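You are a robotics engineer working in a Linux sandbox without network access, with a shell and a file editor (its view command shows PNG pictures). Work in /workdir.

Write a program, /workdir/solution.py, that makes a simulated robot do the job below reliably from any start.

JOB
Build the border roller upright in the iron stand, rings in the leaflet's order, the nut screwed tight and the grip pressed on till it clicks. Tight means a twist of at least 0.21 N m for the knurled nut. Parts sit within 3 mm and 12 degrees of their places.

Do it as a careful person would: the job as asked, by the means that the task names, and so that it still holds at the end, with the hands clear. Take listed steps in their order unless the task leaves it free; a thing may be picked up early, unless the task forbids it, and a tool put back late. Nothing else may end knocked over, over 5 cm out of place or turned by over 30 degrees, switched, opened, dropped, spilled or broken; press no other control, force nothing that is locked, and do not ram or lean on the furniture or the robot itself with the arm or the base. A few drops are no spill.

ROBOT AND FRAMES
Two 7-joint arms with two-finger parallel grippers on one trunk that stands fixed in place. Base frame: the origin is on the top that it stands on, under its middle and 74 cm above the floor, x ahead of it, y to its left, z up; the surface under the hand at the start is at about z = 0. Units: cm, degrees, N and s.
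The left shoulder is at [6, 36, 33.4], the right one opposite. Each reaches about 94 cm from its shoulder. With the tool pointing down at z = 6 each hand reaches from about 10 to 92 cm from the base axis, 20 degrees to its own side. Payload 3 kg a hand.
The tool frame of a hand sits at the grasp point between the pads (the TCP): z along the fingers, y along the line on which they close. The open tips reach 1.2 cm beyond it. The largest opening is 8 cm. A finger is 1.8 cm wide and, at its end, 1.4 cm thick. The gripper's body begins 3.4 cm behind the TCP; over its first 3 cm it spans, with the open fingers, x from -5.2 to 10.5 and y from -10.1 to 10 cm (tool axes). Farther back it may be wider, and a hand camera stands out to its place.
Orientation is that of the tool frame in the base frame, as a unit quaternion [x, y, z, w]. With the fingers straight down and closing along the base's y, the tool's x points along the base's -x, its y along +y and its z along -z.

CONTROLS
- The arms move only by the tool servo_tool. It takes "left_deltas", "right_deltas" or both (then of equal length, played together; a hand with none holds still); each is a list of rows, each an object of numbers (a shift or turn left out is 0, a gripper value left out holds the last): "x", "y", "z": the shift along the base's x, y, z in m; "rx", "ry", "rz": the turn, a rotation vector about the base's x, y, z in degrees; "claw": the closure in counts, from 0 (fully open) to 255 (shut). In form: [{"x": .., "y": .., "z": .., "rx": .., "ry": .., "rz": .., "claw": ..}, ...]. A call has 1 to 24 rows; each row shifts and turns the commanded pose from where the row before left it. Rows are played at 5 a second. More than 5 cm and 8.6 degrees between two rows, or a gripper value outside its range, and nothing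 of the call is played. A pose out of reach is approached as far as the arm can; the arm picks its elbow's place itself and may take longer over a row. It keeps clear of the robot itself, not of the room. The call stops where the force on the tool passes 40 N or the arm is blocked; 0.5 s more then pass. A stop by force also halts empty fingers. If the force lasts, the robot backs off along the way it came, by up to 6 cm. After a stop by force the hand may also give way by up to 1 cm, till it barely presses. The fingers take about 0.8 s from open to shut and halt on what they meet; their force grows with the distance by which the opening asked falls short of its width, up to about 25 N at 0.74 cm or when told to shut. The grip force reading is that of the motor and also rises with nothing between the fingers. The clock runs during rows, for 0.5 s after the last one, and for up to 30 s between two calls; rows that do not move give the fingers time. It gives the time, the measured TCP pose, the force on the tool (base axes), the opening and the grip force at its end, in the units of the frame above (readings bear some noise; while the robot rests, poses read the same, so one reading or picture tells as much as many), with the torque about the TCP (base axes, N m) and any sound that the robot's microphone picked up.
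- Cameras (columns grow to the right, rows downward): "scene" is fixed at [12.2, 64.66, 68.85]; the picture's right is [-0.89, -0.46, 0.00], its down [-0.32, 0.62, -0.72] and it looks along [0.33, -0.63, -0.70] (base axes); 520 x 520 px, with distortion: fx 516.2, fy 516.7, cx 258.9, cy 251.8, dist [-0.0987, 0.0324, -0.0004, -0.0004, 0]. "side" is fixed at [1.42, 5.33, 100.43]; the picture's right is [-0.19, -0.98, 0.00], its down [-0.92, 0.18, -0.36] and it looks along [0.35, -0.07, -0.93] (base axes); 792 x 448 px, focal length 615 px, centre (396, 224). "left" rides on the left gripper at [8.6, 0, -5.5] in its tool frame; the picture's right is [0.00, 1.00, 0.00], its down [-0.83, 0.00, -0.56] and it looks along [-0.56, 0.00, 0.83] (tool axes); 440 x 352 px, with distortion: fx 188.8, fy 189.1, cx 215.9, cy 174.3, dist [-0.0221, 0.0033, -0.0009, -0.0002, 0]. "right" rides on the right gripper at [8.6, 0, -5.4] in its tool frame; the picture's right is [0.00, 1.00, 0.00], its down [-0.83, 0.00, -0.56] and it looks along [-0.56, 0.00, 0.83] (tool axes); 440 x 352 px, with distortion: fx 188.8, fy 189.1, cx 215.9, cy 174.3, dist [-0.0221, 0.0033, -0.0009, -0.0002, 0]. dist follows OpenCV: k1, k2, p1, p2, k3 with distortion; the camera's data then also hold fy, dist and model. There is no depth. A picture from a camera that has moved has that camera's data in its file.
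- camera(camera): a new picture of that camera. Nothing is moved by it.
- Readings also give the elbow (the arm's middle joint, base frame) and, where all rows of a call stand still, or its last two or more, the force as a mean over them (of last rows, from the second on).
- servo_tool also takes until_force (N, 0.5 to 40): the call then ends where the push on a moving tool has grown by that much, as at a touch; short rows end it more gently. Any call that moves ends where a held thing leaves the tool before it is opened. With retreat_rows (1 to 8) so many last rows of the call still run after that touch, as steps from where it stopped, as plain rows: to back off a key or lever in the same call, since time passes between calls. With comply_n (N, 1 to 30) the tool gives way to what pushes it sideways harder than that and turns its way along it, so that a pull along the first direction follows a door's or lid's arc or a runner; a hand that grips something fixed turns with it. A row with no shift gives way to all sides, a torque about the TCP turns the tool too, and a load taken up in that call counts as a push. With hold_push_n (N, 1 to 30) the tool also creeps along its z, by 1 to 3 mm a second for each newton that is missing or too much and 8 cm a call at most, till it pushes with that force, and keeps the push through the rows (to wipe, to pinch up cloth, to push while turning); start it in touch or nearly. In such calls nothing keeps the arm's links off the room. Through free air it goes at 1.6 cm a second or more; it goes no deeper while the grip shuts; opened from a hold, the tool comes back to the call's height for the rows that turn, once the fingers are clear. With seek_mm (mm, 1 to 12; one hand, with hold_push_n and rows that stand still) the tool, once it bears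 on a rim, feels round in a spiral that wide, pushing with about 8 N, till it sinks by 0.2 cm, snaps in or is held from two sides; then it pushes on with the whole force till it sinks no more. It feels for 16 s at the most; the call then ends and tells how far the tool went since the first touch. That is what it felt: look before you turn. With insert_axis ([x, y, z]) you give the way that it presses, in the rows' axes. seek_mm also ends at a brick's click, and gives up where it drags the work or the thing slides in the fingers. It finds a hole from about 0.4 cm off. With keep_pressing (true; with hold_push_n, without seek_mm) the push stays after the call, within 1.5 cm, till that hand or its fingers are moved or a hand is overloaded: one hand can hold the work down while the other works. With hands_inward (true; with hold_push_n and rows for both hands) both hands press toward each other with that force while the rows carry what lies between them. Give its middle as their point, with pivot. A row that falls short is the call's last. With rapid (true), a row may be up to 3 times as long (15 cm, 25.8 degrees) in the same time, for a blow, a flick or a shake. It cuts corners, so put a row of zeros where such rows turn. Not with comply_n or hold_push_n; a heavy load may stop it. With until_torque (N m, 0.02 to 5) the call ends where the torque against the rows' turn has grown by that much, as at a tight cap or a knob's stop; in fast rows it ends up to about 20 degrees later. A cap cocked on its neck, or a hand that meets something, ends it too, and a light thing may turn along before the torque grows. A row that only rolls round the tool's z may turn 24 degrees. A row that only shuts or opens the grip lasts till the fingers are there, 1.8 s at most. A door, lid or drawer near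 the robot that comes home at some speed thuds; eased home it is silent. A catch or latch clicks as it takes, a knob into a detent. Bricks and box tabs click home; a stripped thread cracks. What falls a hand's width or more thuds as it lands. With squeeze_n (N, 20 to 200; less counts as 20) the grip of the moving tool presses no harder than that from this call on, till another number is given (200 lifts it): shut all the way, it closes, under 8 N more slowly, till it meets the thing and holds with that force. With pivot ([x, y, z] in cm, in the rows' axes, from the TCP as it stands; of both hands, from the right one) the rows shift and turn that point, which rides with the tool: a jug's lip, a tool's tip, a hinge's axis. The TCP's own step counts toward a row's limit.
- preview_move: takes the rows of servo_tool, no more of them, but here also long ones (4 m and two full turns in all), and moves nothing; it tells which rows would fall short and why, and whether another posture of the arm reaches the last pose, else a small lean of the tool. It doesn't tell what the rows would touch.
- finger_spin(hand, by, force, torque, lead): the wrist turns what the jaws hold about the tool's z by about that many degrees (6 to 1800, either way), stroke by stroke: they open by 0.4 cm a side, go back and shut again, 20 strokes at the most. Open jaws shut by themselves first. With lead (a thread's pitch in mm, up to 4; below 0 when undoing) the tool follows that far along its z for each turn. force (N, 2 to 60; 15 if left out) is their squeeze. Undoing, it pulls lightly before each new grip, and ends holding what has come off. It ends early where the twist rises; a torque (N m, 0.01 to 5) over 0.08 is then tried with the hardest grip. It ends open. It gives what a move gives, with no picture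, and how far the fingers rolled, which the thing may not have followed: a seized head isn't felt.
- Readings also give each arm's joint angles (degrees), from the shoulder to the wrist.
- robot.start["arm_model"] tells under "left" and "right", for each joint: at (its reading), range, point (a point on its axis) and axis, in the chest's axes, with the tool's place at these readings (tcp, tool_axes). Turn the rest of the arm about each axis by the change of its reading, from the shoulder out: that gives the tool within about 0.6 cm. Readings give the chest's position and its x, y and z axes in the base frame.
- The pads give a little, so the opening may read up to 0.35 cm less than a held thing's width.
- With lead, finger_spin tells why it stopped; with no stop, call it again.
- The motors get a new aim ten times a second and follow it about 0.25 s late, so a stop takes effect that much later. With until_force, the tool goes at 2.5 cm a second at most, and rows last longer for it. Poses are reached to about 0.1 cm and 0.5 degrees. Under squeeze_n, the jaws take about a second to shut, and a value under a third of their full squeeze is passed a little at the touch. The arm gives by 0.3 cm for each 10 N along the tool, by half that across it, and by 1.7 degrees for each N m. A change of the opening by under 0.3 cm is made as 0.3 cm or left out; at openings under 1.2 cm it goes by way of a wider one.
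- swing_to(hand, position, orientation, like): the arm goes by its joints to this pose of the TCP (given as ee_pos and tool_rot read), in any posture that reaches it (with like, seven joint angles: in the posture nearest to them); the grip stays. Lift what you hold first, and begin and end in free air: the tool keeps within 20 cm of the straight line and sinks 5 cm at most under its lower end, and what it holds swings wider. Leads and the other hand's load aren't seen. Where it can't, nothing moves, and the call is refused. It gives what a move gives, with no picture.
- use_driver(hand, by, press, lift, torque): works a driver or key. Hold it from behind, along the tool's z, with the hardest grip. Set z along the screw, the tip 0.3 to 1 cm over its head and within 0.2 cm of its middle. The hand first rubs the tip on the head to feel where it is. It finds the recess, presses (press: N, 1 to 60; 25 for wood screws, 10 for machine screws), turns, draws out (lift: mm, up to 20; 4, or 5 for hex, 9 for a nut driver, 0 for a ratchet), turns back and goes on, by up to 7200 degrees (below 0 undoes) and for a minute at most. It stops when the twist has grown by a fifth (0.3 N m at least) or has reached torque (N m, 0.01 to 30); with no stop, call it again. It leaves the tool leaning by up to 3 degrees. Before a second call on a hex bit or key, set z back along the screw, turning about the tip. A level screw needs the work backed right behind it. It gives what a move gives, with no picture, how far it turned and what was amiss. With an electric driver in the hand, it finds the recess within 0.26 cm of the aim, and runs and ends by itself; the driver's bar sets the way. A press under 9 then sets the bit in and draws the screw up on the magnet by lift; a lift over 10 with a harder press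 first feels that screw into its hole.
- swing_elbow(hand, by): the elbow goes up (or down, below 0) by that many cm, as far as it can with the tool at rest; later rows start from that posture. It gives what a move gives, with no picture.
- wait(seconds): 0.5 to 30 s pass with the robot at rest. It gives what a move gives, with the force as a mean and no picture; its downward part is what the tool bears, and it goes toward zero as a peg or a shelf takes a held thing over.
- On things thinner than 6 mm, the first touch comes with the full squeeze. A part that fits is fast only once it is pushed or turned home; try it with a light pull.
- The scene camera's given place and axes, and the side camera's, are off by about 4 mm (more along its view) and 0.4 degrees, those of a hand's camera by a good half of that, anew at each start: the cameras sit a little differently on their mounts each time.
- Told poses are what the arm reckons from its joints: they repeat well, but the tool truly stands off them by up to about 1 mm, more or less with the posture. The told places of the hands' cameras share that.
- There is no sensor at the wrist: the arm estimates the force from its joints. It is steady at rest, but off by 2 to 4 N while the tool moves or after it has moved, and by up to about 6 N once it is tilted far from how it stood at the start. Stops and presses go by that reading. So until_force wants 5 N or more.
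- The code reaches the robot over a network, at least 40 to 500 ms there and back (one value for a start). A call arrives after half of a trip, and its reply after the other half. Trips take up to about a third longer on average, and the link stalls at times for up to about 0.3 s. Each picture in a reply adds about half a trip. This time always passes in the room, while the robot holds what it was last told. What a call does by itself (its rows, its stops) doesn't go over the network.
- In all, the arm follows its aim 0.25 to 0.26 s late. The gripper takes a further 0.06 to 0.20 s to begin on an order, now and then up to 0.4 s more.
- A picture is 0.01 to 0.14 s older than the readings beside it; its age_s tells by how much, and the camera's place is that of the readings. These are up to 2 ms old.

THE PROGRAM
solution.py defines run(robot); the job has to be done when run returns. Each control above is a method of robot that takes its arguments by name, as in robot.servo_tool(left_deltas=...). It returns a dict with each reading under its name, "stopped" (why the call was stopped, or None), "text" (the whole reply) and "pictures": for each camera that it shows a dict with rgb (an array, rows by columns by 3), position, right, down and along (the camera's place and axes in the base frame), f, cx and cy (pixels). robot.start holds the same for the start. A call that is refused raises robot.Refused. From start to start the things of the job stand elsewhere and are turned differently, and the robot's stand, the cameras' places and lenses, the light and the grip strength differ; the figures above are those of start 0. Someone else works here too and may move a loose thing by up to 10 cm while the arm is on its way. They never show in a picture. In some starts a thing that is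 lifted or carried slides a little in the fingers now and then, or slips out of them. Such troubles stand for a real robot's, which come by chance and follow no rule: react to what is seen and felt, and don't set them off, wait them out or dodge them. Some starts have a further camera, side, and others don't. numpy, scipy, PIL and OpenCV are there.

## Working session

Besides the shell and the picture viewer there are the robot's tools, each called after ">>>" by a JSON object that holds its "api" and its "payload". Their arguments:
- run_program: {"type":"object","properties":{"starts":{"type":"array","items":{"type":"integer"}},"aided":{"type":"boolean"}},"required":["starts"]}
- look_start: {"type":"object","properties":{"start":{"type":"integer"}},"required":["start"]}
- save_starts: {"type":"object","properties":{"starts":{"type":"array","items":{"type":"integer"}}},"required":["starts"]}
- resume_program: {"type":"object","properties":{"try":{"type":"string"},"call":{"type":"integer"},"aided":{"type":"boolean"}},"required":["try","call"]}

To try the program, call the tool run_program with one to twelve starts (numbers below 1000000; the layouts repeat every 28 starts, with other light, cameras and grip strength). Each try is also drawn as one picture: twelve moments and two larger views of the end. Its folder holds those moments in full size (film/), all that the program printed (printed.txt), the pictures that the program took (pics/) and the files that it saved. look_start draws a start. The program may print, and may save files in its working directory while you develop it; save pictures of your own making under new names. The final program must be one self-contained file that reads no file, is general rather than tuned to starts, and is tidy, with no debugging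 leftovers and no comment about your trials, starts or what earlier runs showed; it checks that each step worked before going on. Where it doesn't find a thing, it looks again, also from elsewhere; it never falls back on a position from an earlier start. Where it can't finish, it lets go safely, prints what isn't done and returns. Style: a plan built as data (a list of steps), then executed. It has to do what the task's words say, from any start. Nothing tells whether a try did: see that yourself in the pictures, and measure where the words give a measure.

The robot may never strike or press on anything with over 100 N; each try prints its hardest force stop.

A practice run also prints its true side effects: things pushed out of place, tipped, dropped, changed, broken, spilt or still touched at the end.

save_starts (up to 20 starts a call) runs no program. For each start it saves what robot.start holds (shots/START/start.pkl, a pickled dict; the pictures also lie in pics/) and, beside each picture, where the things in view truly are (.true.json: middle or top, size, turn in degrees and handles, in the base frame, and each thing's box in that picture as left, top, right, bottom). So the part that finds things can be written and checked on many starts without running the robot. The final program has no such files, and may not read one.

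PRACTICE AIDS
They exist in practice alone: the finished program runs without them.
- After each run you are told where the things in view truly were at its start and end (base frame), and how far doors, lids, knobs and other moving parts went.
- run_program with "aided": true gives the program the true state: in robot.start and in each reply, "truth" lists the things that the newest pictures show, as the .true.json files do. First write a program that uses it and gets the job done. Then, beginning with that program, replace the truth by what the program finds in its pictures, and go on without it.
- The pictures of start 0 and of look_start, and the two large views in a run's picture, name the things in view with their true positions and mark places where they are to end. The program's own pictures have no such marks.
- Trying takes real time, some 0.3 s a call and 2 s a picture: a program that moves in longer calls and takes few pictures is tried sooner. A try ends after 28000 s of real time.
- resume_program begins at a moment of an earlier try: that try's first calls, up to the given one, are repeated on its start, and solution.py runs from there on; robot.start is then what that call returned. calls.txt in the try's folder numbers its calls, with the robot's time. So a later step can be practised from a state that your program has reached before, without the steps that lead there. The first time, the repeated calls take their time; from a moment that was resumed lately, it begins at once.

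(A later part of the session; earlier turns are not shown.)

```bash
cd /workdir && sed -n 1,420p src/40_job.py
```

```text
# ---------------------------------------------------------------- what is known

PARTS = ("spindle", *RING_COLOURS, *["flange"] * 2, *["spacer"] * 4, "nut", "grip")
WIDTHS = {"spindle": 1.2, "ring": 4.55, "flange": 4.3, "spacer": 3.5, "nut": 2.9, "grip": 2.5}
SURVEY_SPOTS = (((45, 34), (45, 10), (26, 16)), ((22, 44), (50, 44), (50, 20), (46, 0), (16, 4)))
NUT_SEAT, GRIP_SEAT, THREAD_PITCH = 18.4, 19.5, 1.25
SEATED = 0.35
PROBES = ((0, 0), (0.17, 0), (-0.17, 0), (0.34, 0), (-0.34, 0), (0, 0.16), (0, -0.16))


@dataclass
class Hold:
    hand: str
    part: Part
    in_hand: Pose
    width: float


class Job:
    """What is known of the workplace and the parts, and the looking that keeps it true."""

    def __init__(self, robot):
        self.body = Body(robot)
        self.body.room.things = self.obstacles
        self.mounts = {hand: Pose(np.zeros(3)) for hand in HANDS}
        self.whites = {hand: np.ones(3) for hand in HANDS}
        self.overview = []
        self.board = self.stand = self.order = self.hold = self.tower = None
        self.unbuilt, self.loose, self.rests, self.layers = list(PARTS), [], [], []
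        self.hand, self.failed_grasps = "left", []
        self.clicked = False

    # ---- the room

    def ground(self, points, margin=0.0):
        """The height of the table, the board or the stand's plate under the points."""
        def over(pose, half):
            return (np.abs((np.asarray(points)[..., :2] - pose.pos[:2]) @ pose.rot[:2, :2]) < np.add(half, margin)).all(axis=-1)
        return BOARD_TOP * over(self.board, (BOARD_DEPTH / 2, BOARD_LENGTH / 2)) + PLATE_TOP * over(self.stand.pose, PLATE_HALF)

    def ground_for_parts(self, point):
        """The ground's height, or None on the leaflet, the stand's boss and other people's side of the table."""
        across, _, front = self.body.room.leaflet.inverse().apply([*point, 1.0])
        if (abs(point[1] - self.board.pos[1]) > BOARD_LENGTH / 2 + 8 or (abs(across) < LEAFLET_WIDTH / 2 and front < 0)
                or np.linalg.norm(point - self.stand.pose.pos[:2]) < 3.5):
            return None
        return float(self.ground(point))

    def stack_top(self, layers=None):
        """The height over the spindle's foot at which the next part comes to rest."""
        return COLLAR_TOP + sum(SHAPES[kind_of(name)][-1].high for name, _ in (self.layers if layers is None else layers))

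    def tower_cylinders(self, layers):
        x, y, foot = self.stand.pose.apply(PLATE_TOP * Z)
        tops = {1.5: COLLAR_TOP, 0.9: SPINDLE_LENGTH}
        for name, height in layers:
            tops[2.3 if kind_of(name) in DISCS[:3] else 1.5] = height + SHAPES[kind_of(name)][-1].high
        return [(x, y, radius, foot + top) for radius, top in tops.items()]

    def full_tower(self):
        return self.tower_cylinders([("flange", NUT_SEAT - 0.8)])

    def obstacles(self, without=None):
        things = self.rests + [cylinder for part in self.loose if part is not without for cylinder in part.cylinders()]
        things += self.stand.cylinders() if self.loose or self.tower else [(30, 0, 100, 4.5)]
        return things + (self.tower_cylinders(self.layers) if self.tower else [])

    # ---- looking

    def look(self, hand, pose=None):
        if pose is not None:
            self.body.travel(hand, pose)
        picture = self.body.call("camera", camera=hand)["pictures"][hand]
        return View(picture, self.mounts[hand], self.body.pose(hand), self.body.opening(hand), self.whites[hand])

    def looks(self, hand, poses):
        """Views from those of the poses that the hand can get to."""
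        self.body.park(OTHER[hand])
        return [self.look(hand, pose) for pose in poses if self.body.rate(hand, [[pose]], self.body.opening(hand))[0] > 1.5]

    def look_over(self, attempt):
        """Pairs of hands and views from above; each attempt looks from other places."""
        views = []
        for hand in (self.hand, OTHER[self.hand]):
            self.body.set_opening(hand, 8.0)
            spots = SURVEY_SPOTS[attempt % 2]
            strays = self.body.random.uniform(-1, 1, (len(spots), 3)) * [3, 3, 25] * (attempt > 0)
            poses = [viewing(np.array([x + dx, y * SIDE[hand] + dy, 0]), 37, yaw, CAMERA_PITCH)
                     for (x, y), (dx, dy, yaw) in zip(spots, strays)]
            views += [(hand, view) for view in self.looks(hand, poses)]
            self.hand = hand
        return views

    def find_parts(self, needed=()):
        """Finds the stand and the parts that still lie about, looking from further places while one is missing."""
        found = []
        for attempt in range(4):
            views, self.overview = [view for _, view in self.overview or self.look_over(attempt)], []
            if attempt == 0:
                self.refit_stand(views)
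            for view in views if self.tower else ():
                for x, y, radius, top in self.tower_cylinders(self.layers):
                    view.cover(np.vstack([circle(radius) + [x, y, z] for z in (7.0, top)]))
            missing = list((Counter(self.unbuilt) - Counter(part.name for part in found)).elements())
            found += [self.at_rest(part, views) for part in detect(views, missing, (0, -62), (68, 58), self.ground_for_parts, found)]
            names = [part.name for part in found]
            if len(found) == len(self.unbuilt) or (attempt and all(name in names for name in needed)):
                break
        self.loose = found

    def refit_stand(self, views):
        """Follows the stand, should it have been moved. Tells whether it was seen."""
        def match(pose):
            return max((agreement(SHAPES["stand"], [pose], [view])[0] for view in views), default=0.0)

        known = self.stand.pose
        pose = fit_lying("stand", known, views)
        if match(pose) < 0.58:
            nearby = detect(views, ["stand"], known.pos[:2] - 14, known.pos[:2] + 14, lambda _: BOARD_TOP)
            pose = max([pose] + [part.pose for part in nearby], key=match)
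        if match(pose) > 0.45 and (np.linalg.norm(pose.pos - known.pos) > 0.4 or abs(wrap(pose.yaw - known.yaw, 90)) > 2):
            self.set_stand(pose)
        return match(pose) > 0.45

    def set_stand(self, pose):
        self.stand = Part("stand", "stand", upright([*pose.pos[:2], BOARD_TOP], pose.yaw))
        if self.tower:
            self.tower = self.stand.pose.shifted(PLATE_TOP * Z)

    def rest_poses(self, part):
        """The poses that a disc can have about where it was seen: flat on the ground, or leaning on an edge of it."""
        radius, middle = part.shape[0].size, part.middle * [1, 1, 0]
        rim, flat = circle(radius, 10), align(part.pose.axis, Z) @ part.pose.rot
        poses = [Pose(middle + level * Z, flat) for level in (0, BOARD_TOP, BOARD_TOP + PLATE_TOP)
                 if self.ground(middle + rim, -0.35).max() - 0.01 < level < self.ground(middle, 0.35) + 0.01]
        low, heights = self.ground(middle, -0.35), self.ground(middle + rim, 0.1)
        if heights.max() > low:
            uphill = unit(rim[heights > low].mean(axis=0))
            slope = (heights.max() - low) / (radius + max((rim[heights > low] @ uphill).min(), 0))
            poses.append(Pose(middle + (low + slope * radius) * Z, align(Z, Z - slope * uphill) @ flat))
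        return poses

    def at_rest(self, part, views):
        """A picture tells little of a part's tilt and height, so it is taken to lie as the ground allows, unless it clearly doesn't."""
        if part.kind in DISCS:
            views = clear_views(part.kind, part.pose, views)
            poses = [fit(part.shape, pose, views, (0.3, 0.3, 0.02), (0.3, 0.3, 5), reach=3, girth=GIRTH_SLACK) for pose in self.rest_poses(part)]
            scores = [agreement(part.shape, [pose], views)[0] for pose in (part.pose, *poses)]
            part.pose = [part.pose, *poses][np.argmax([scores[0] - 0.14, *scores[1:]])]
        if part.kind == "grip":
            end, barrel, dome = self.ground(part.pose.apply(np.outer([0, 3.2, 5], Z)))
            level = resting("grip", part.middle, heading(part.pose.axis), barrel)
            if barrel >= max(end, dome) and abs(part.pose.tilt - 90) < 7 and np.linalg.norm(level.pos - part.pose.pos) < 0.7:
                part.pose = level
        return part

    def refit_loose(self, part, views):
        seen = judge(part.kind, fit_lying(part.kind, part.pose, views), views[-1:])
        if seen.name != part.name or seen.score < LEAST_SCORE[part.kind] - 0.05:
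            raise Failed(f"the {title(part.name)} is no longer where it was seen")
        part.pose = self.at_rest(seen, views).pose

    def refit_held(self, view, least_slip=0.0):
        """Measures how the held part sits in the fingers now, and masks it in the view."""
        hold = self.hold
        if not self.still_held():
            raise Failed(f"the {title(hold.part.name)} has slipped out of the fingers")
        in_hand, _ = fit_held(hold.part.kind, hold.in_hand, view)
        if np.linalg.norm(in_hand.pos - hold.in_hand.pos) + angle_between(in_hand.axis, hold.in_hand.axis) / 30 > least_slip:
            hold.in_hand = in_hand
            self.take(hold)
        for solid in hold.part.shape:
            radius = max(solid.size, solid.size_at(solid.high)) * (1.42 if solid.square else 1) + 0.15
            view.cover((view.tool @ hold.in_hand).apply(np.vstack([circle(radius) + z * Z for z in (solid.low - 0.1, solid.high + 0.1)])))

    def refit_tower(self, *views):
        """Measures where the stud's tip stands, as these views' camera sees it."""
        for slack in (0.15, 0.8):
            pose, score = fit_tower(self.layers, self.tower, views, slack)
            if score > 0.45:
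                self.tower = upright([*pose.apply(SPINDLE_LENGTH * Z)[:2], self.tower.pos[2]], self.tower.yaw)
                return
        raise Failed("the spindle is not seen where it stood")

    def side_view(self, hand, height):
        """A look at the tower, from the given height over its foot up to the stud."""
        target = self.tower.apply(Z * (height + 0.35 * max(SPINDLE_LENGTH - height, 2)))
        self.body.set_opening(hand, 8.0)
        poses = [viewing(target, 18 + 0.35 * (SPINDLE_LENGTH - height), yaw, -25) for yaw in range(-120, 121, 20)]
        return self.look(hand, poses[self.easiest(hand, [[pose] for pose in poses])])

    # ---- holding

    def easiest(self, hand, sequences, **surroundings):
        """Which sequence of poses has room enough and asks for the least turning."""
        rooms = self.body.rate(hand, sequences, self.body.opening(hand), **surroundings)
        if rooms.max() < 0.3:
            raise Failed(f"the {hand} hand finds no room to work")
        here, natural = self.body.pose(hand).rot, tool_rotation(-35 * SIDE[hand])
        turning = [sum(np.linalg.norm(turn_vector(poses[0].rot @ rot.T)) for rot in (here, natural, natural)) for poses in sequences]
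        return int(np.argmax(rooms.clip(None, 4) - np.array(turning) / 150 - 9 * (rooms < 0.3)))

    def take(self, hold):
        balls = hold.part.balls()
        self.hold, self.body.load[hold.hand] = hold, np.c_[hold.in_hand.apply(balls[:, :3]), balls[:, 3]]

    def still_held(self):
        return abs(self.body.opening(self.hold.hand) - self.hold.width) < 0.6

    def held_pose(self):
        return self.body.pose(self.hold.hand) @ self.hold.in_hand

    def tool_for(self, pose):
        """The tool pose that gives the held part that pose."""
        return pose @ self.hold.in_hand.inverse()

    def release(self):
        hold, self.hold = self.hold, None
        self.body.load[hold.hand] = np.zeros((0, 4))
        self.body.set_opening(hold.hand, opening_for(hold.width))


def title(name):
    return name + " ring" if name in RING_COLOURS else name


def opening_for(width):
    return max(width + 1.7, 4.0)


def circle(radius, step=30):
    return turn(np.outer(np.arange(0, 360, step), Z)) @ (radius * X)


# ---------------------------------------------------------------- picking up and laying down

TIP_GAP, MAKESHIFT, DRAG = 0.15, 2.0, 3.0
ROD_GRASP = {"spindle": 9.0, "grip": 3.7}


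@dataclass(frozen=True)
class Way:
    """A way to take a part: the fingers close at that point along its axis, or short of it, where it has that width.

    Ways that cost MAKESHIFT or more only serve to bring the part out of a tight place.
    With a width of 0 the shut fingers press on a disc's top and drag it back."""
    yaw: float
    pitch: float
    cost: float
    width: float
    along: float = 0.5
    short: float = 0.0

    @property
    def opening(self):
        return opening_for(self.width) if self.width else 0.0


def ways_to_take(kind):
    """Lists of ways, one for each width."""
    if kind in DISCS:
        pinches = ((0, 0, 0.0), (18, 0, 0.5), (-18, 0, 0.6), (35, 0, 0.9), (-30, 0.3, 2.0), (48, 0.4, 2.0), (51, 0.4, 2.2))
        drags = ((-33, 0.4, 3.4), (50, 0.6, 3.0), (55, 0.6, 3.2), (51, 1.3, 3.6), (56, 1.3, 3.8))
        return [[Way(yaw, pitch, cost, width, short=short) for yaw in range(-180, 180, 15) for pitch, short, cost in leans]
                for width, leans in ((WIDTHS[kind], pinches), (0.0, drags))]
    useful = {"spindle": {(180, 0): 0.0, (180, -12): 0.5}, "grip": {(0, 15): 0.0, (0, 0): 0.4, (0, 30): 0.5}}[kind]
    costs = {(yaw, pitch): MAKESHIFT for yaw in (0, 180) for pitch in (-25, 0, 22, 45)} | useful
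    across = [Way(yaw, pitch, cost, WIDTHS[kind], ROD_GRASP[kind]) for (yaw, pitch), cost in costs.items()]
    end_to_end = [Way(yaw, pitch, MAKESHIFT + 0.5, GRIP_LENGTH, GRIP_LENGTH / 2) for yaw in (-90, 90) for pitch in (-25, 0, 22, 45)]
    return [across, end_to_end] if kind == "grip" else [across]


def backward(pose):
    """The level direction away from where a leaning tool points."""
    return -unit(pose.axis * [1, 1, 0])


def grasp_pose(job, part, way):
    """The tool pose that takes the part, and how far it had to be raised to keep the fingertips off the ground."""
    if part.kind in DISCS:
        reach = FINGER_REACH * np.cos(np.radians(way.pitch)) + FINGER_HALF * abs(np.sin(np.radians(way.pitch)))
        up = part.pose.axis if abs(way.pitch) < 20 else Z
        base = part.pose.pos if way.width else part.pose.apply(part.shape[0].high * Z)
        pose = Pose(base + (reach + TIP_GAP) * up, align(Z, up) @ tool_rotation(way.yaw, way.pitch))
        pose = pose.shifted(way.short * backward(pose))
    else:
        pose = Pose(part.pose.apply(way.along * Z) + TIP_GAP * Z, tool_rotation(heading(part.pose.axis) + way.yaw, way.pitch))
    across = np.outer([-1, 1], [way.width / 2, way.opening / 2 + 1.4]).ravel()
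    tips = pose.apply(grid([-FINGER_HALF, FINGER_HALF], across, [FINGER_REACH]))
    lift = max(0.0, (job.ground(tips, 0.2) + TIP_GAP - tips[:, 2]).max())
    return pose.shifted(lift * Z), lift


@dataclass(frozen=True)
class Grasp:
    merit: float
    room: float
    makeshift: bool
    hand: str
    way: Way


def rated_grasps(job, part, things, hand, ways, extra_cost):
    """The ways with that hand, each with its merit. Those like one that has just failed count less."""
    poses, lifts = zip(*(grasp_pose(job, part, way) for way in ways))
    drags = [DRAG * backward(pose) * (not way.width) for way, pose in zip(ways, poses)]
    rooms = job.body.rate(hand, [[pose.backed(9), pose, pose.shifted(drag)] for pose, drag in zip(poses, drags)], ways[0].opening, things=things)
    far = np.linalg.norm(part.middle - job.body.arms[hand].shoulder)
    for way, pose, lift, drag, room in zip(ways, poses, lifts, drags, rooms):
        rim = part.middle + drag + circle(part.shape[0].size + 0.2)
        if drag.any() and (job.ground(rim).max() > part.pose.pos[2] + 0.3 or Room.distance_to(things, rim).min() < 0):
            continue
        awkward = abs(wrap(heading(pose.rot[:, 1]) - 90 + 30 * SIDE[hand])) / 300 + far / 80
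        unsure = 8 * (lift + abs(part.pose.axis @ pose.rot[:, 1])) if part.kind in DISCS else 0
        failures = sum(used == hand and np.linalg.norm(tried.pos - pose.pos) < 0.5 and np.linalg.norm(tried.rot - pose.rot) < 0.6
                       for used, tried in job.failed_grasps)
        merit = min(room, 2.5) + 2 * min(room - 1, 0) - way.cost - extra_cost - awkward - unsure - 2 * failures
        yield Grasp(merit, room, way.cost + extra_cost >= MAKESHIFT, hand, way)


def best_grasp(job, part, things, hands=HANDS):
    """The best way to take the part for work with one of those hands."""
    options = []
    for hand in sorted(HANDS, key=lambda hand: (hand not in hands, -SIDE[hand] * part.middle[1])):
        for ways in ways_to_take(part.kind):
            options += rated_grasps(job, part, things, hand, ways, MAKESHIFT * (hand not in hands))
        if max(option.merit for option in options) > 1.5:
            break
    return max(options, key=lambda option: option.merit)


def reach_part(job, part, hands):
    """Brings the fingers to the part in the best way there is, measuring it twice on the way in. Gives that grasp."""
    body, grasp = job.body, best_grasp(job, part, job.obstacles(part), hands)
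    if grasp.room < -0.5:
        raise Failed(f"there is no room to take the {title(part.name)}")
    job.hand, hand, way = grasp.hand, grasp.hand, grasp.way

    def aim():
        return grasp_pose(job, part, way)[0]

    job.failed_grasps.append((hand, aim()))
    body.set_opening(hand, way.opening)
    views = [job.look(hand, aim().backed(9))]
    job.refit_loose(part, views)
    body.line(hand, aim().backed(4))
    job.refit_loose(part, views + [job.look(hand)])
    body.settle(hand, aim().backed(4), 0.1)
    if body.feel(hand, aim(), 0.4, 7.0) > 0.2 and way.short and not body.state["stopped"]:
        # The servo has halted a leaning hand short of the robot's own body: come down from there.
        body.feel(hand, body.pose(hand).shifted(Z * (aim().pos - body.pose(hand).pos)), 0.3, 7.0)
    left = aim().pos - body.pose(hand).pos
    if left[2] < -0.3 or np.linalg.norm(left[:2]) > 0.4:
        body.line(hand, aim().backed(6))
        raise Failed(f"something is in the way of the fingers at the {title(part.name)}")
    return grasp


def drag_back(job, part):
    """Presses the fingertips on the disc below them and draws it back along the ground."""
    body, hand = job.body, job.hand
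    drag = DRAG * backward(body.pose(hand))
    body.press_down(hand, 8)
    body.play(hand, *straight(body.pose(hand), body.pose(hand).shifted(drag), 0.3), hold_push_n=8, insert_axis=[0, 0, -1])
    part.pose = part.pose.shifted(drag)
    body.ease_off(hand, 3.0)


def pick_up(job, part, hands=HANDS):
    """Takes the part and lifts it. Tells whether it is held well enough to work with."""
    body = job.body
    for _ in range(3):
        grasp = reach_part(job, part, hands)
        if grasp.way.width:
            break
        drag_back(job, part)
    else:
        raise Failed(f"the {title(part.name)} can't be got out of its corner")
    hand, pose = grasp.hand, body.pose(grasp.hand)
    in_hand = pose.inverse() @ part.pose
    body.set_opening(hand, 0.0)
    job.take(Hold(hand, part, in_hand.shifted(-Y * in_hand.apply(Z * grasp.way.along)[1]), grasp.way.width))
    if not job.still_held():
        job.release()
        body.line(hand, pose.backed(6))
        raise Failed(f"the fingers missed the {title(part.name)}")
    job.loose.remove(part)
    job.failed_grasps.pop()
    body.line(hand, pose.backed(6).shifted(1.5 * Z), step=1.5)
    return not grasp.makeshift


def fetch(job, name, hands=HANDS):
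    """Takes up a part of that name, the easiest to get at; from a tight place, by way of a free spot."""
    if name not in [part.name for part in job.loose]:
        job.find_parts([name])
    parts = [part for part in job.loose if part.name == name]
    if not parts:
        raise Failed(f"the {title(name)} is nowhere to be seen")
    part = max(parts, key=lambda part: best_grasp(job, part, job.obstacles(part)).merit) if parts[1:] else parts[0]
    for _ in range(3):
        if pick_up(job, part, hands):
            return
        lay_down(job, hands)
    raise Failed(f"the {title(name)} can't be taken in a useful way")


def free_places(job, part):
    """Poses, spread over the board and tilted as it lay, in which the part is clear of the rest and of the stand; each with its gap."""
    spots = job.board.apply(grid(np.arange(-11, 8, 2.0), span(38, 2), [0]))
    things = [(*thing[:3], 9) for thing in job.obstacles()] + [(*job.stand.pose.pos[:2], 11, 9)]
    balls, places = part.balls(), []
    for yaw in range(0, 360, 45):
        rot = turn(Z * yaw) @ part.pose.rot
        origins = spots + (Z * part.shape[0].size * np.sin(np.radians(part.pose.tilt)) if part.kind in DISCS
                           else 1.3 * Z - rot[:, 2] * ROD_GRASP[part.kind])
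        centres = origins[:, None] + balls[:, :3] @ rot.T
        gaps = np.where(job.ground(centres, -2) > 0, Room.distance_to(things, centres) - balls[:, 3], 0).min(axis=1)
```

```bash
cd /workdir && sed -n 421,830p src/40_job.py
```

```text
        while gaps.max() > 1.5:
            best = gaps.argmax()
            places.append((Pose(origins[best], rot), gaps[best]))
            gaps[np.linalg.norm(spots - spots[best], axis=1) < 7] = 0
    return places


def lay_down(job, hands=HANDS):
    """Sets the held part on a free spot of the board where one of those hands can take it again with ease, or else back where it was."""
    body, hand, part = job.body, job.hold.hand, job.hold.part

    def settled(pose):
        return replace(part, pose=resting(part.kind, pose.pos, pose.yaw, float(job.ground(pose.pos))) if part.kind in DISCS else pose)

    places, here = free_places(job, part), body.pose(hand)
    tools = [job.tool_for(pose) for pose, _ in places]
    rooms = body.rate(hand, [[tool.backed(6), tool.shifted(5 * Z), tool] for tool in tools], opening_for(job.hold.width))
    merits = [min(room, 3) + min(gap, 5) / 2 - np.linalg.norm(tool.pos - here.pos) / 25 - np.linalg.norm(turn_vector(tool.rot @ here.rot.T)) / 150
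              for room, (_, gap), tool in zip(rooms, places, tools)]
    ranked = [places[i][0] for i in np.argsort(merits)[::-1] if rooms[i] > 0.3] or [part.pose]
    later = job.obstacles() + job.full_tower() * (part.kind != "spindle")
    grasps = ((pose, best_grasp(job, settled(pose), later, hands)) for pose in ranked[:30])
    goal = next((pose for pose, grasp in grasps if grasp.merit > 0.3 and not grasp.makeshift), ranked[0])
    body.travel(hand, job.tool_for(goal).shifted(5 * Z))
    if part.kind not in DISCS:
        job.refit_held(job.look(hand))
    body.feel(hand, job.tool_for(goal).shifted(-0.1 * Z))
    part.pose = settled(goal).pose
    job.release()
    job.loose.append(part)
    body.line(hand, body.pose(hand).backed(6))


# ---------------------------------------------------------------- the steps

def clear_the_view(job):
    body = job.body
    for hand in HANDS:
        body.line(hand, body.pose(hand).shifted(Z * max(37 - body.pose(hand).pos[2], 0)))
    for hand in HANDS:
        body.park(hand)


def find_workplace(job):
    """Finds the stand, the board and the leaflet, and takes each camera's colour cast from the board."""
    for attempt in range(3):
        job.overview += job.look_over(attempt)
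        views = [view for _, view in job.overview]
        for stand in detect(views, ["stand"], (15, -35), (60, 35), lambda _: BOARD_TOP):
            board = find_board(views, stand.pose.pos)
            sheet = find_leaflet(views, board)
            if min(agreement(SHAPES["board"], [board], views), agreement(SHAPES["leaflet"], [sheet], views)) < 0.35:
                continue
            job.board, job.body.room.board, job.body.room.leaflet = board, board.pos[:2], sheet
            job.set_stand(stand.pose)
            job.body.room.ground = job.ground
            wood = board.apply(grid(span(BOARD_DEPTH / 2 - 2, 2), span(BOARD_LENGTH / 2 - 2, 2), [0]))
            for hand in HANDS:
                colour = np.median(np.vstack([view.colours(wood) for owner, view in job.overview if owner == hand]), axis=0)
                job.whites[hand] = (colour + 8) / np.exp(np.insert(TINTS["board"], 1, 0))
            return
    raise Failed("the stand, the board or the leaflet is not to be seen")


def calibrate_cameras(job):
    """Learns how each camera really sits on its hand, from several views of the stand."""
    for hand in (job.hand, OTHER[job.hand]):
        target = job.stand.pose.apply(BOSS_TOP * Z)
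        angles = ((-60, 0, 16), (0, -10, 15), (60, 0, 16), (20, 45, 15), (-20, 20, 24))
        views = job.looks(hand, [viewing(target, distance, yaw - 40 * SIDE[hand], pitch) for yaw, pitch, distance in angles])
        pose = fit(SHAPES["stand"], job.stand.pose, views, (0.5, 0.5, 0.05), (0.05, 0.05, 3), reach=7, mount_slack=(0.25, 0.3))
        if len(views) < 3 or min(agreement(SHAPES["stand"], [pose], [view])[0] for view in views) < 0.3:
            raise Failed("the stand is not where it was seen")
        job.hand, job.mounts[hand] = hand, views[0].told.inverse() @ views[0].camera
        job.set_stand(pose)
    for hand, view in job.overview:
        view.camera, view.white = view.told @ job.mounts[hand], job.whites[hand]


def read_leaflet(job):
    sheet = job.body.room.leaflet
    for hand, aside, distance in ((job.hand, 7, 28), (OTHER[job.hand], 7, 28), (job.hand, 0, 31), (OTHER[job.hand], -3, 25)):
        for view in job.looks(hand, [viewing(sheet.pos + [8, aside * SIDE[hand], 9], distance, 0, -25)]):
            seen = find_leaflet([view] + [other for _, other in job.overview], job.board)
            seen = pivoted_fit(SHAPES["leaflet"], seen, 0, [view], 0.3, 1, sheet.rot, shifts=grid(span(1.4, 0.2), span(1.4, 0.2), [0]))
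            order, margin = read_order(view, seen)
            if margin > 0.3:
                job.order, job.body.room.leaflet = order, seen
                print("The leaflet's order of rings:", ", ".join(order))
                return
    raise Failed("the rings' order can't be read")


def find_all_parts(job):
    job.find_parts(PARTS)
    for spindle in [part for part in job.loose if part.kind == "spindle"]:
        job.rests = [(*spindle.pose.apply(along * Z)[:2], 2.2, 1.7) for along in (1.5, 14.8)]


def make_room(job):
    """Moves the parts that the finished stack would hem in."""
    for part in [part for part in job.loose if part.kind != "spindle" and np.linalg.norm(part.middle - job.stand.pose.pos) < 20]:
        later, now = (best_grasp(job, part, job.obstacles(part) + more).merit for more in (job.full_tower(), []))
        if later < min(-0.5, now - 1):
            pick_up(job, part)
            lay_down(job)


def socket_ways(job, in_hand):
    """For each side of the stand: where the tool stands off to look, and where it has the spindle's foot in the socket."""
    square = heading(in_hand.inverse().rot[:, 1])
    seated = [upright(job.stand.pose.apply(PLATE_TOP * Z), job.stand.pose.yaw + quarter - square) @ in_hand.inverse()
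              for quarter in range(0, 360, 90)]
    return [[pose @ Pose(np.array([6.0, aside, -8.0]), turn(-28 * Y)), pose.shifted(5 * Z), pose, pose.backed(7)]
            for pose in seated for aside in (-9, 9)]


def erect_spindle(job):
    if job.tower:
        return
    body = job.body
    around = {"things": [thing for thing in job.obstacles() if thing[3] < BOSS_TOP], "load": np.zeros((0, 4))}
    nominal = Pose(-ROD_GRASP["spindle"] * X, turn(90 * Y))
    able = [hand for hand in HANDS if body.rate(hand, socket_ways(job, nominal), 4.0, **around).max() > 0.3]
    fetch(job, "spindle", able or HANDS)
    hand = job.hold.hand
    side = job.easiest(hand, socket_ways(job, job.hold.in_hand), **around)

    def over_socket(height):
        return socket_ways(job, job.hold.in_hand)[side][2].shifted(Z * (height - PLATE_TOP))

    def foot():
        return job.held_pose().pos[2] - job.stand.pose.pos[2]

    for _ in range(3):
        view = job.look(hand, socket_ways(job, job.hold.in_hand)[side][0])
        job.refit_held(view)
        if not job.refit_stand([view]):
            raise Failed("the stand is not where it was seen")
        body.line(hand, over_socket(BOSS_TOP + 2.5))
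        job.refit_held(job.look(hand), 0.1)
        body.settle(hand, over_socket(BOSS_TOP + 0.7), 0.04)
        body.feel(hand, over_socket(PLATE_TOP - 0.2), 0.2)
        if foot() > PLATE_TOP + 0.3:
            body.press_down(hand, 8, 3, seek_mm=4)
        if foot() < PLATE_TOP + 0.3 and job.still_held():
            break
        body.line(hand, body.pose(hand).shifted(Z * (BOSS_TOP + 2 - foot())), step=1.0)
    else:
        raise Failed("the spindle doesn't go into the stand")
    job.tower = upright([*job.held_pose().pos[:2], BOARD_TOP + PLATE_TOP], job.stand.pose.yaw)
    job.unbuilt.remove("spindle")
    job.release()
    body.line(hand, body.pose(hand).backed(7))


def check_spindle(job):
    job.refit_tower(job.side_view(job.hand, COLLAR_TOP))


def facing_stud(job, pose, angle=26.0):
    """The pose, shifted so that the hand's camera sees the stud's tip past whatever the fingers hold."""
    return Pose(job.tower.apply(SPINDLE_LENGTH * Z) - pose.rot @ (CAMERA_PLACE + 13.5 * turn(-Y * angle) @ Z), pose.rot)


def put_on_stud(job, depth):
    """Lines the held part up with the stud and lowers it, to that height over the spindle's foot if it goes so far.

    If it lands on the stud's tip, the hole is probed for, mostly along the line of sight, where a picture tells least."""
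    body, hand, kind = job.body, job.hold.hand, job.hold.part.kind
    angle = 20.0 if kind == "grip" else 26.0

    def on_axis(yaw, height):
        return job.tool_for(upright(job.tower.apply(height * Z), job.tower.yaw + yaw))

    def height():
        return job.held_pose().pos[2] - job.tower.pos[2]

    yaws = list(range(0, 360, 90 if kind == "ring" else 20))
    things = [thing for thing in job.obstacles() if thing[3] < BOSS_TOP + 1] + job.tower_cylinders(job.layers)[2:] * (kind == "grip")
    for _ in range(2):
        yaw = yaws[job.easiest(hand, [[facing_stud(job, on_axis(yaw, 0), angle), on_axis(yaw, SPINDLE_LENGTH + 2), on_axis(yaw, depth)]
                                      for yaw in yaws], things=things, load=np.zeros((0, 4)))]
        facing = facing_stud(job, on_axis(yaw, 0), angle)
        across = unit(facing.rot[:, 1] * [1, 1, 0])
        views = job.looks(hand, [facing.shifted(aside * across) for aside in (-6, 6) if kind == "grip"]) + [job.look(hand, facing)]
        for view in views:
            job.refit_held(view)
        job.refit_tower(*views)
        body.line(hand, body.pose(hand).shifted(Z * max(SPINDLE_LENGTH + 1.5 - height(), 0)), on_axis(yaw, SPINDLE_LENGTH + 1.5), step=2.0)
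        for deeper, aside in PROBES:
            job.refit_held(job.look(hand), 0.15)
            offset = deeper * np.cross(across, Z) + aside * across
            body.settle(hand, on_axis(yaw, SPINDLE_LENGTH + 0.5).shifted(offset), 0.04)
            body.feel(hand, on_axis(yaw, depth).shifted(offset), 0.2)
            if not job.still_held() or height() < SPINDLE_LENGTH - 0.6:
                return
            body.line(hand, body.pose(hand).shifted(0.7 * Z))
        body.line(hand, body.pose(hand).shifted(2 * Z))
    raise Failed(f"the {title(job.hold.part.name)} doesn't go onto the stud")


def leave_on_spindle(job):
    """Lets go of the threaded part and takes the fingers away."""
    body, hand, name = job.body, job.hold.hand, job.hold.part.name
    job.layers.append((name, job.held_pose().pos[2] - job.tower.pos[2]))
    job.unbuilt.remove(name)
    job.release()
    pose = body.pose(hand)
    body.line(hand, pose.backed(6) if name == "grip" else pose.shifted(Z * (job.tower.pos[2] + SPINDLE_LENGTH + 3.5 - pose.pos[2])))


def measure_top_part(job):
    """Measures and notes the height of the part that went on last; gives how far it is above its seat."""
    name, seat = job.layers[-1][0], job.stack_top(job.layers[:-1])
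    for job.hand in (job.hand, OTHER[job.hand]):
        height, score = height_on_spindle(name, job.tower, seat, job.side_view(job.hand, seat))
        if score > 0.4:
            job.layers[-1] = name, seat if height < seat + SEATED else height
            return height - seat
    job.unbuilt.append(name)
    job.find_parts([name])
    if [part.name for part in job.loose].count(name) == job.unbuilt.count(name):
        job.layers.pop()
    else:
        job.unbuilt.remove(name)
    raise Failed(f"the {title(name)} is not to be seen on the spindle")


def thread(job, place):
    """Puts the part for that place in the stack on the spindle, and sees that it slides down to its seat."""
    name = stack_order(job)[place]
    if len(job.layers) == place:
        fetch(job, name)
        put_on_stud(job, max(job.stack_top() + 0.15, SHAFT_END - 0.2 if kind_of(name) == "ring" else 16.6))
        leave_on_spindle(job)
    for _ in range(3):
        if measure_top_part(job) < (1.6 if name == "nut" else SEATED):
            return
        if name != "nut":
            reseat(job)
    raise Failed(f"the {title(name)} doesn't slide down the spindle")


def stack_order(job):
    return ["flange", *[name for colour in job.order for name in (colour, "spacer")][:-1], "flange", "nut", "grip"]


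def reach_down_axis(job, height, opening):
    """Brings the fingers straight down over the stud till the tool is at that height over the spindle's foot."""
    body, hand = job.body, job.hand
    body.set_opening(hand, opening)
    rots = [tool_rotation(yaw) for yaw in range(-90, 91, 15)]
    top = max(SPINDLE_LENGTH, job.layers[-1][1] + SHAPES[kind_of(job.layers[-1][0])][-1].high)
    rot = rots[job.easiest(hand, [[Pose(job.tower.apply((top + 4) * Z), rot)] for rot in rots])]
    job.refit_tower(job.look(hand, facing_stud(job, Pose(Z, rot)).shifted((top - SPINDLE_LENGTH) * Z)))
    body.line(hand, Pose(job.tower.apply((top + 2.2) * Z), rot))
    body.settle(hand, Pose(job.tower.apply((top + 2.0) * Z), rot), 0.04)
    return body.feel(hand, Pose(job.tower.apply(height * Z), rot))


def reseat(job):
    """Lifts a disc that is caught at the top of the shaft, and threads it again."""
    body, hand, (name, height) = job.body, job.hand, job.layers[-1]
    kind = kind_of(name)
    reach_down_axis(job, max(height + FINGER_REACH + TIP_GAP, SPINDLE_LENGTH - PALM_DEPTH + 0.3), opening_for(WIDTHS[kind]))
    pose = job.tower.backed(-height)
    body.set_opening(hand, 0.0)
    job.take(Hold(hand, Part(kind, name, pose), body.pose(hand).inverse() @ pose, WIDTHS[kind]))
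    job.unbuilt.append(job.layers.pop()[0])
    if job.still_held():
        body.feel(hand, body.pose(hand).shifted(Z * (SPINDLE_LENGTH + 1.5 - height)))
        put_on_stud(job, max(job.stack_top() + 0.15, SHAFT_END - 0.2))
    leave_on_spindle(job)


def tighten_nut(job):
    """Spins the nut down till the twist rises past the 0.21 N m asked for, drives it on with the hardest grip, and tries it again."""
    body, hand, stops = job.body, job.hand, 0
    height = FINGER_REACH + 0.25

    def spin(by, torque, force):
        pose = body.pose(hand)
        body.settle(hand, Pose(job.tower.apply(Z * max(pose.pos[2] - job.tower.pos[2], NUT_SEAT + height)), align(pose.axis, -Z) @ pose.rot), 0.1)
        return body.call("finger_spin", hand=hand, by=by, force=force, torque=torque, lead=THREAD_PITCH)["stopped"]

    reach_down_axis(job, job.layers[-1][1] + height, opening_for(WIDTHS["nut"]))
    if abs(body.set_opening(hand, 0.0) - WIDTHS["nut"]) < 0.4:
        for _ in range(8):
            stops += bool(spin(720, 0.26, 25))
            if stops == 2:
                break
            if stops:
                spin(420, 0.5, 60)
    body.set_opening(hand, opening_for(WIDTHS["nut"]))
    body.line(hand, body.pose(hand).shifted(5 * Z))
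    if measure_top_part(job) > SEATED or stops < 2:
        raise Failed("the nut is not tight on the flange")


def mount_grip(job):
    body = job.body
    if job.layers[-1][0] != "grip":
        fetch(job, "grip")
        body.sounds.clear()
        put_on_stud(job, GRIP_SEAT - 0.3)
        press_till_click(job, (9, 13, 17))
        leave_on_spindle(job)
    if measure_top_part(job) > 1.0:
        raise Failed("the grip is not on the stud")


def press_till_click(job, forces):
    for force in (*forces, None):
        job.clicked = any(word in sound for sound in job.body.sounds for word in ("snap", "click"))
        if job.clicked or force is None:
            return
        job.body.press_down(job.hand, force)


def press_grip_home(job):
    """Presses on the grip's top with shut fingers, unless it has clicked already."""
    if not job.clicked:
        reach_down_axis(job, GRIP_SEAT + GRIP_LENGTH + FINGER_REACH - 0.3, 0.0)
        press_till_click(job, (12, 18, 24, 30, 30))
        job.body.ease_off(job.hand, 5.0)
    if not job.clicked:
        raise Failed("the grip did not click")


def withdraw(job):
    for hand in (job.hand, OTHER[job.hand]):
        job.body.park(hand)


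# ---------------------------------------------------------------- the plan

@dataclass(frozen=True)
class Step:
    """action(job, *arguments) does the step and checks it, or raises Failed. The job goes on without a step that only helps."""
    aim: str
    action: object
    arguments: tuple = ()
    attempts: int = 7
    only_helps: bool = False


def build_plan():
    discs = ["the lower flange"] + [f"{kind} {number}" for number in range(1, 6) for kind in ("ring", "spacer")][:-1] + ["the upper flange"]
    return [Step("clear the view", clear_the_view),
            Step("find the stand, the board and the leaflet", find_workplace, attempts=2),
            Step("calibrate the hands' cameras", calibrate_cameras),
            Step("read the leaflet", read_leaflet, attempts=2),
            Step("find the parts", find_all_parts),
            Step("make room round the stand", make_room, attempts=4, only_helps=True),
            Step("set the spindle in the stand", erect_spindle),
            Step("see that the spindle stands", check_spindle),
            *[Step(f"thread {disc}", thread, (place,)) for place, disc in enumerate(discs)],
            Step("set the nut on the stud", thread, (len(discs),)),
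            Step("screw the nut tight", tighten_nut, attempts=3),
            Step("set the grip on the stud", mount_grip),
            Step("press the grip on till it clicks", press_grip_home, attempts=2),
            Step("take the hands clear", withdraw)]


def empty_hands(job):
    if job.hold and job.still_held():
        lay_down(job)
    if job.hold:
        job.release()


def carry_out(job, step):
    """Tries the step; before each further attempt the hands are emptied and everything is looked for anew."""
    for attempt in range(step.attempts):
        try:
            if attempt or job.hold:
                empty_hands(job)
                job.overview = []
                if job.stand:
                    job.find_parts()
            step.action(job, *step.arguments)
            return True
        except Failed as failure:
            print(f"Trying to {step.aim}: {failure}.")
    return False


def run(robot):
    job, plan = Job(robot), build_plan()
    for number, step in enumerate(plan):
        if not carry_out(job, step) and not step.only_helps:
            for action in (empty_hands, withdraw):
                with suppress(Failed):
                    action(job)
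            print("Not done:", "; ".join(step.aim for step in plan[number:]))
            return
    print("The border roller is built.")
```

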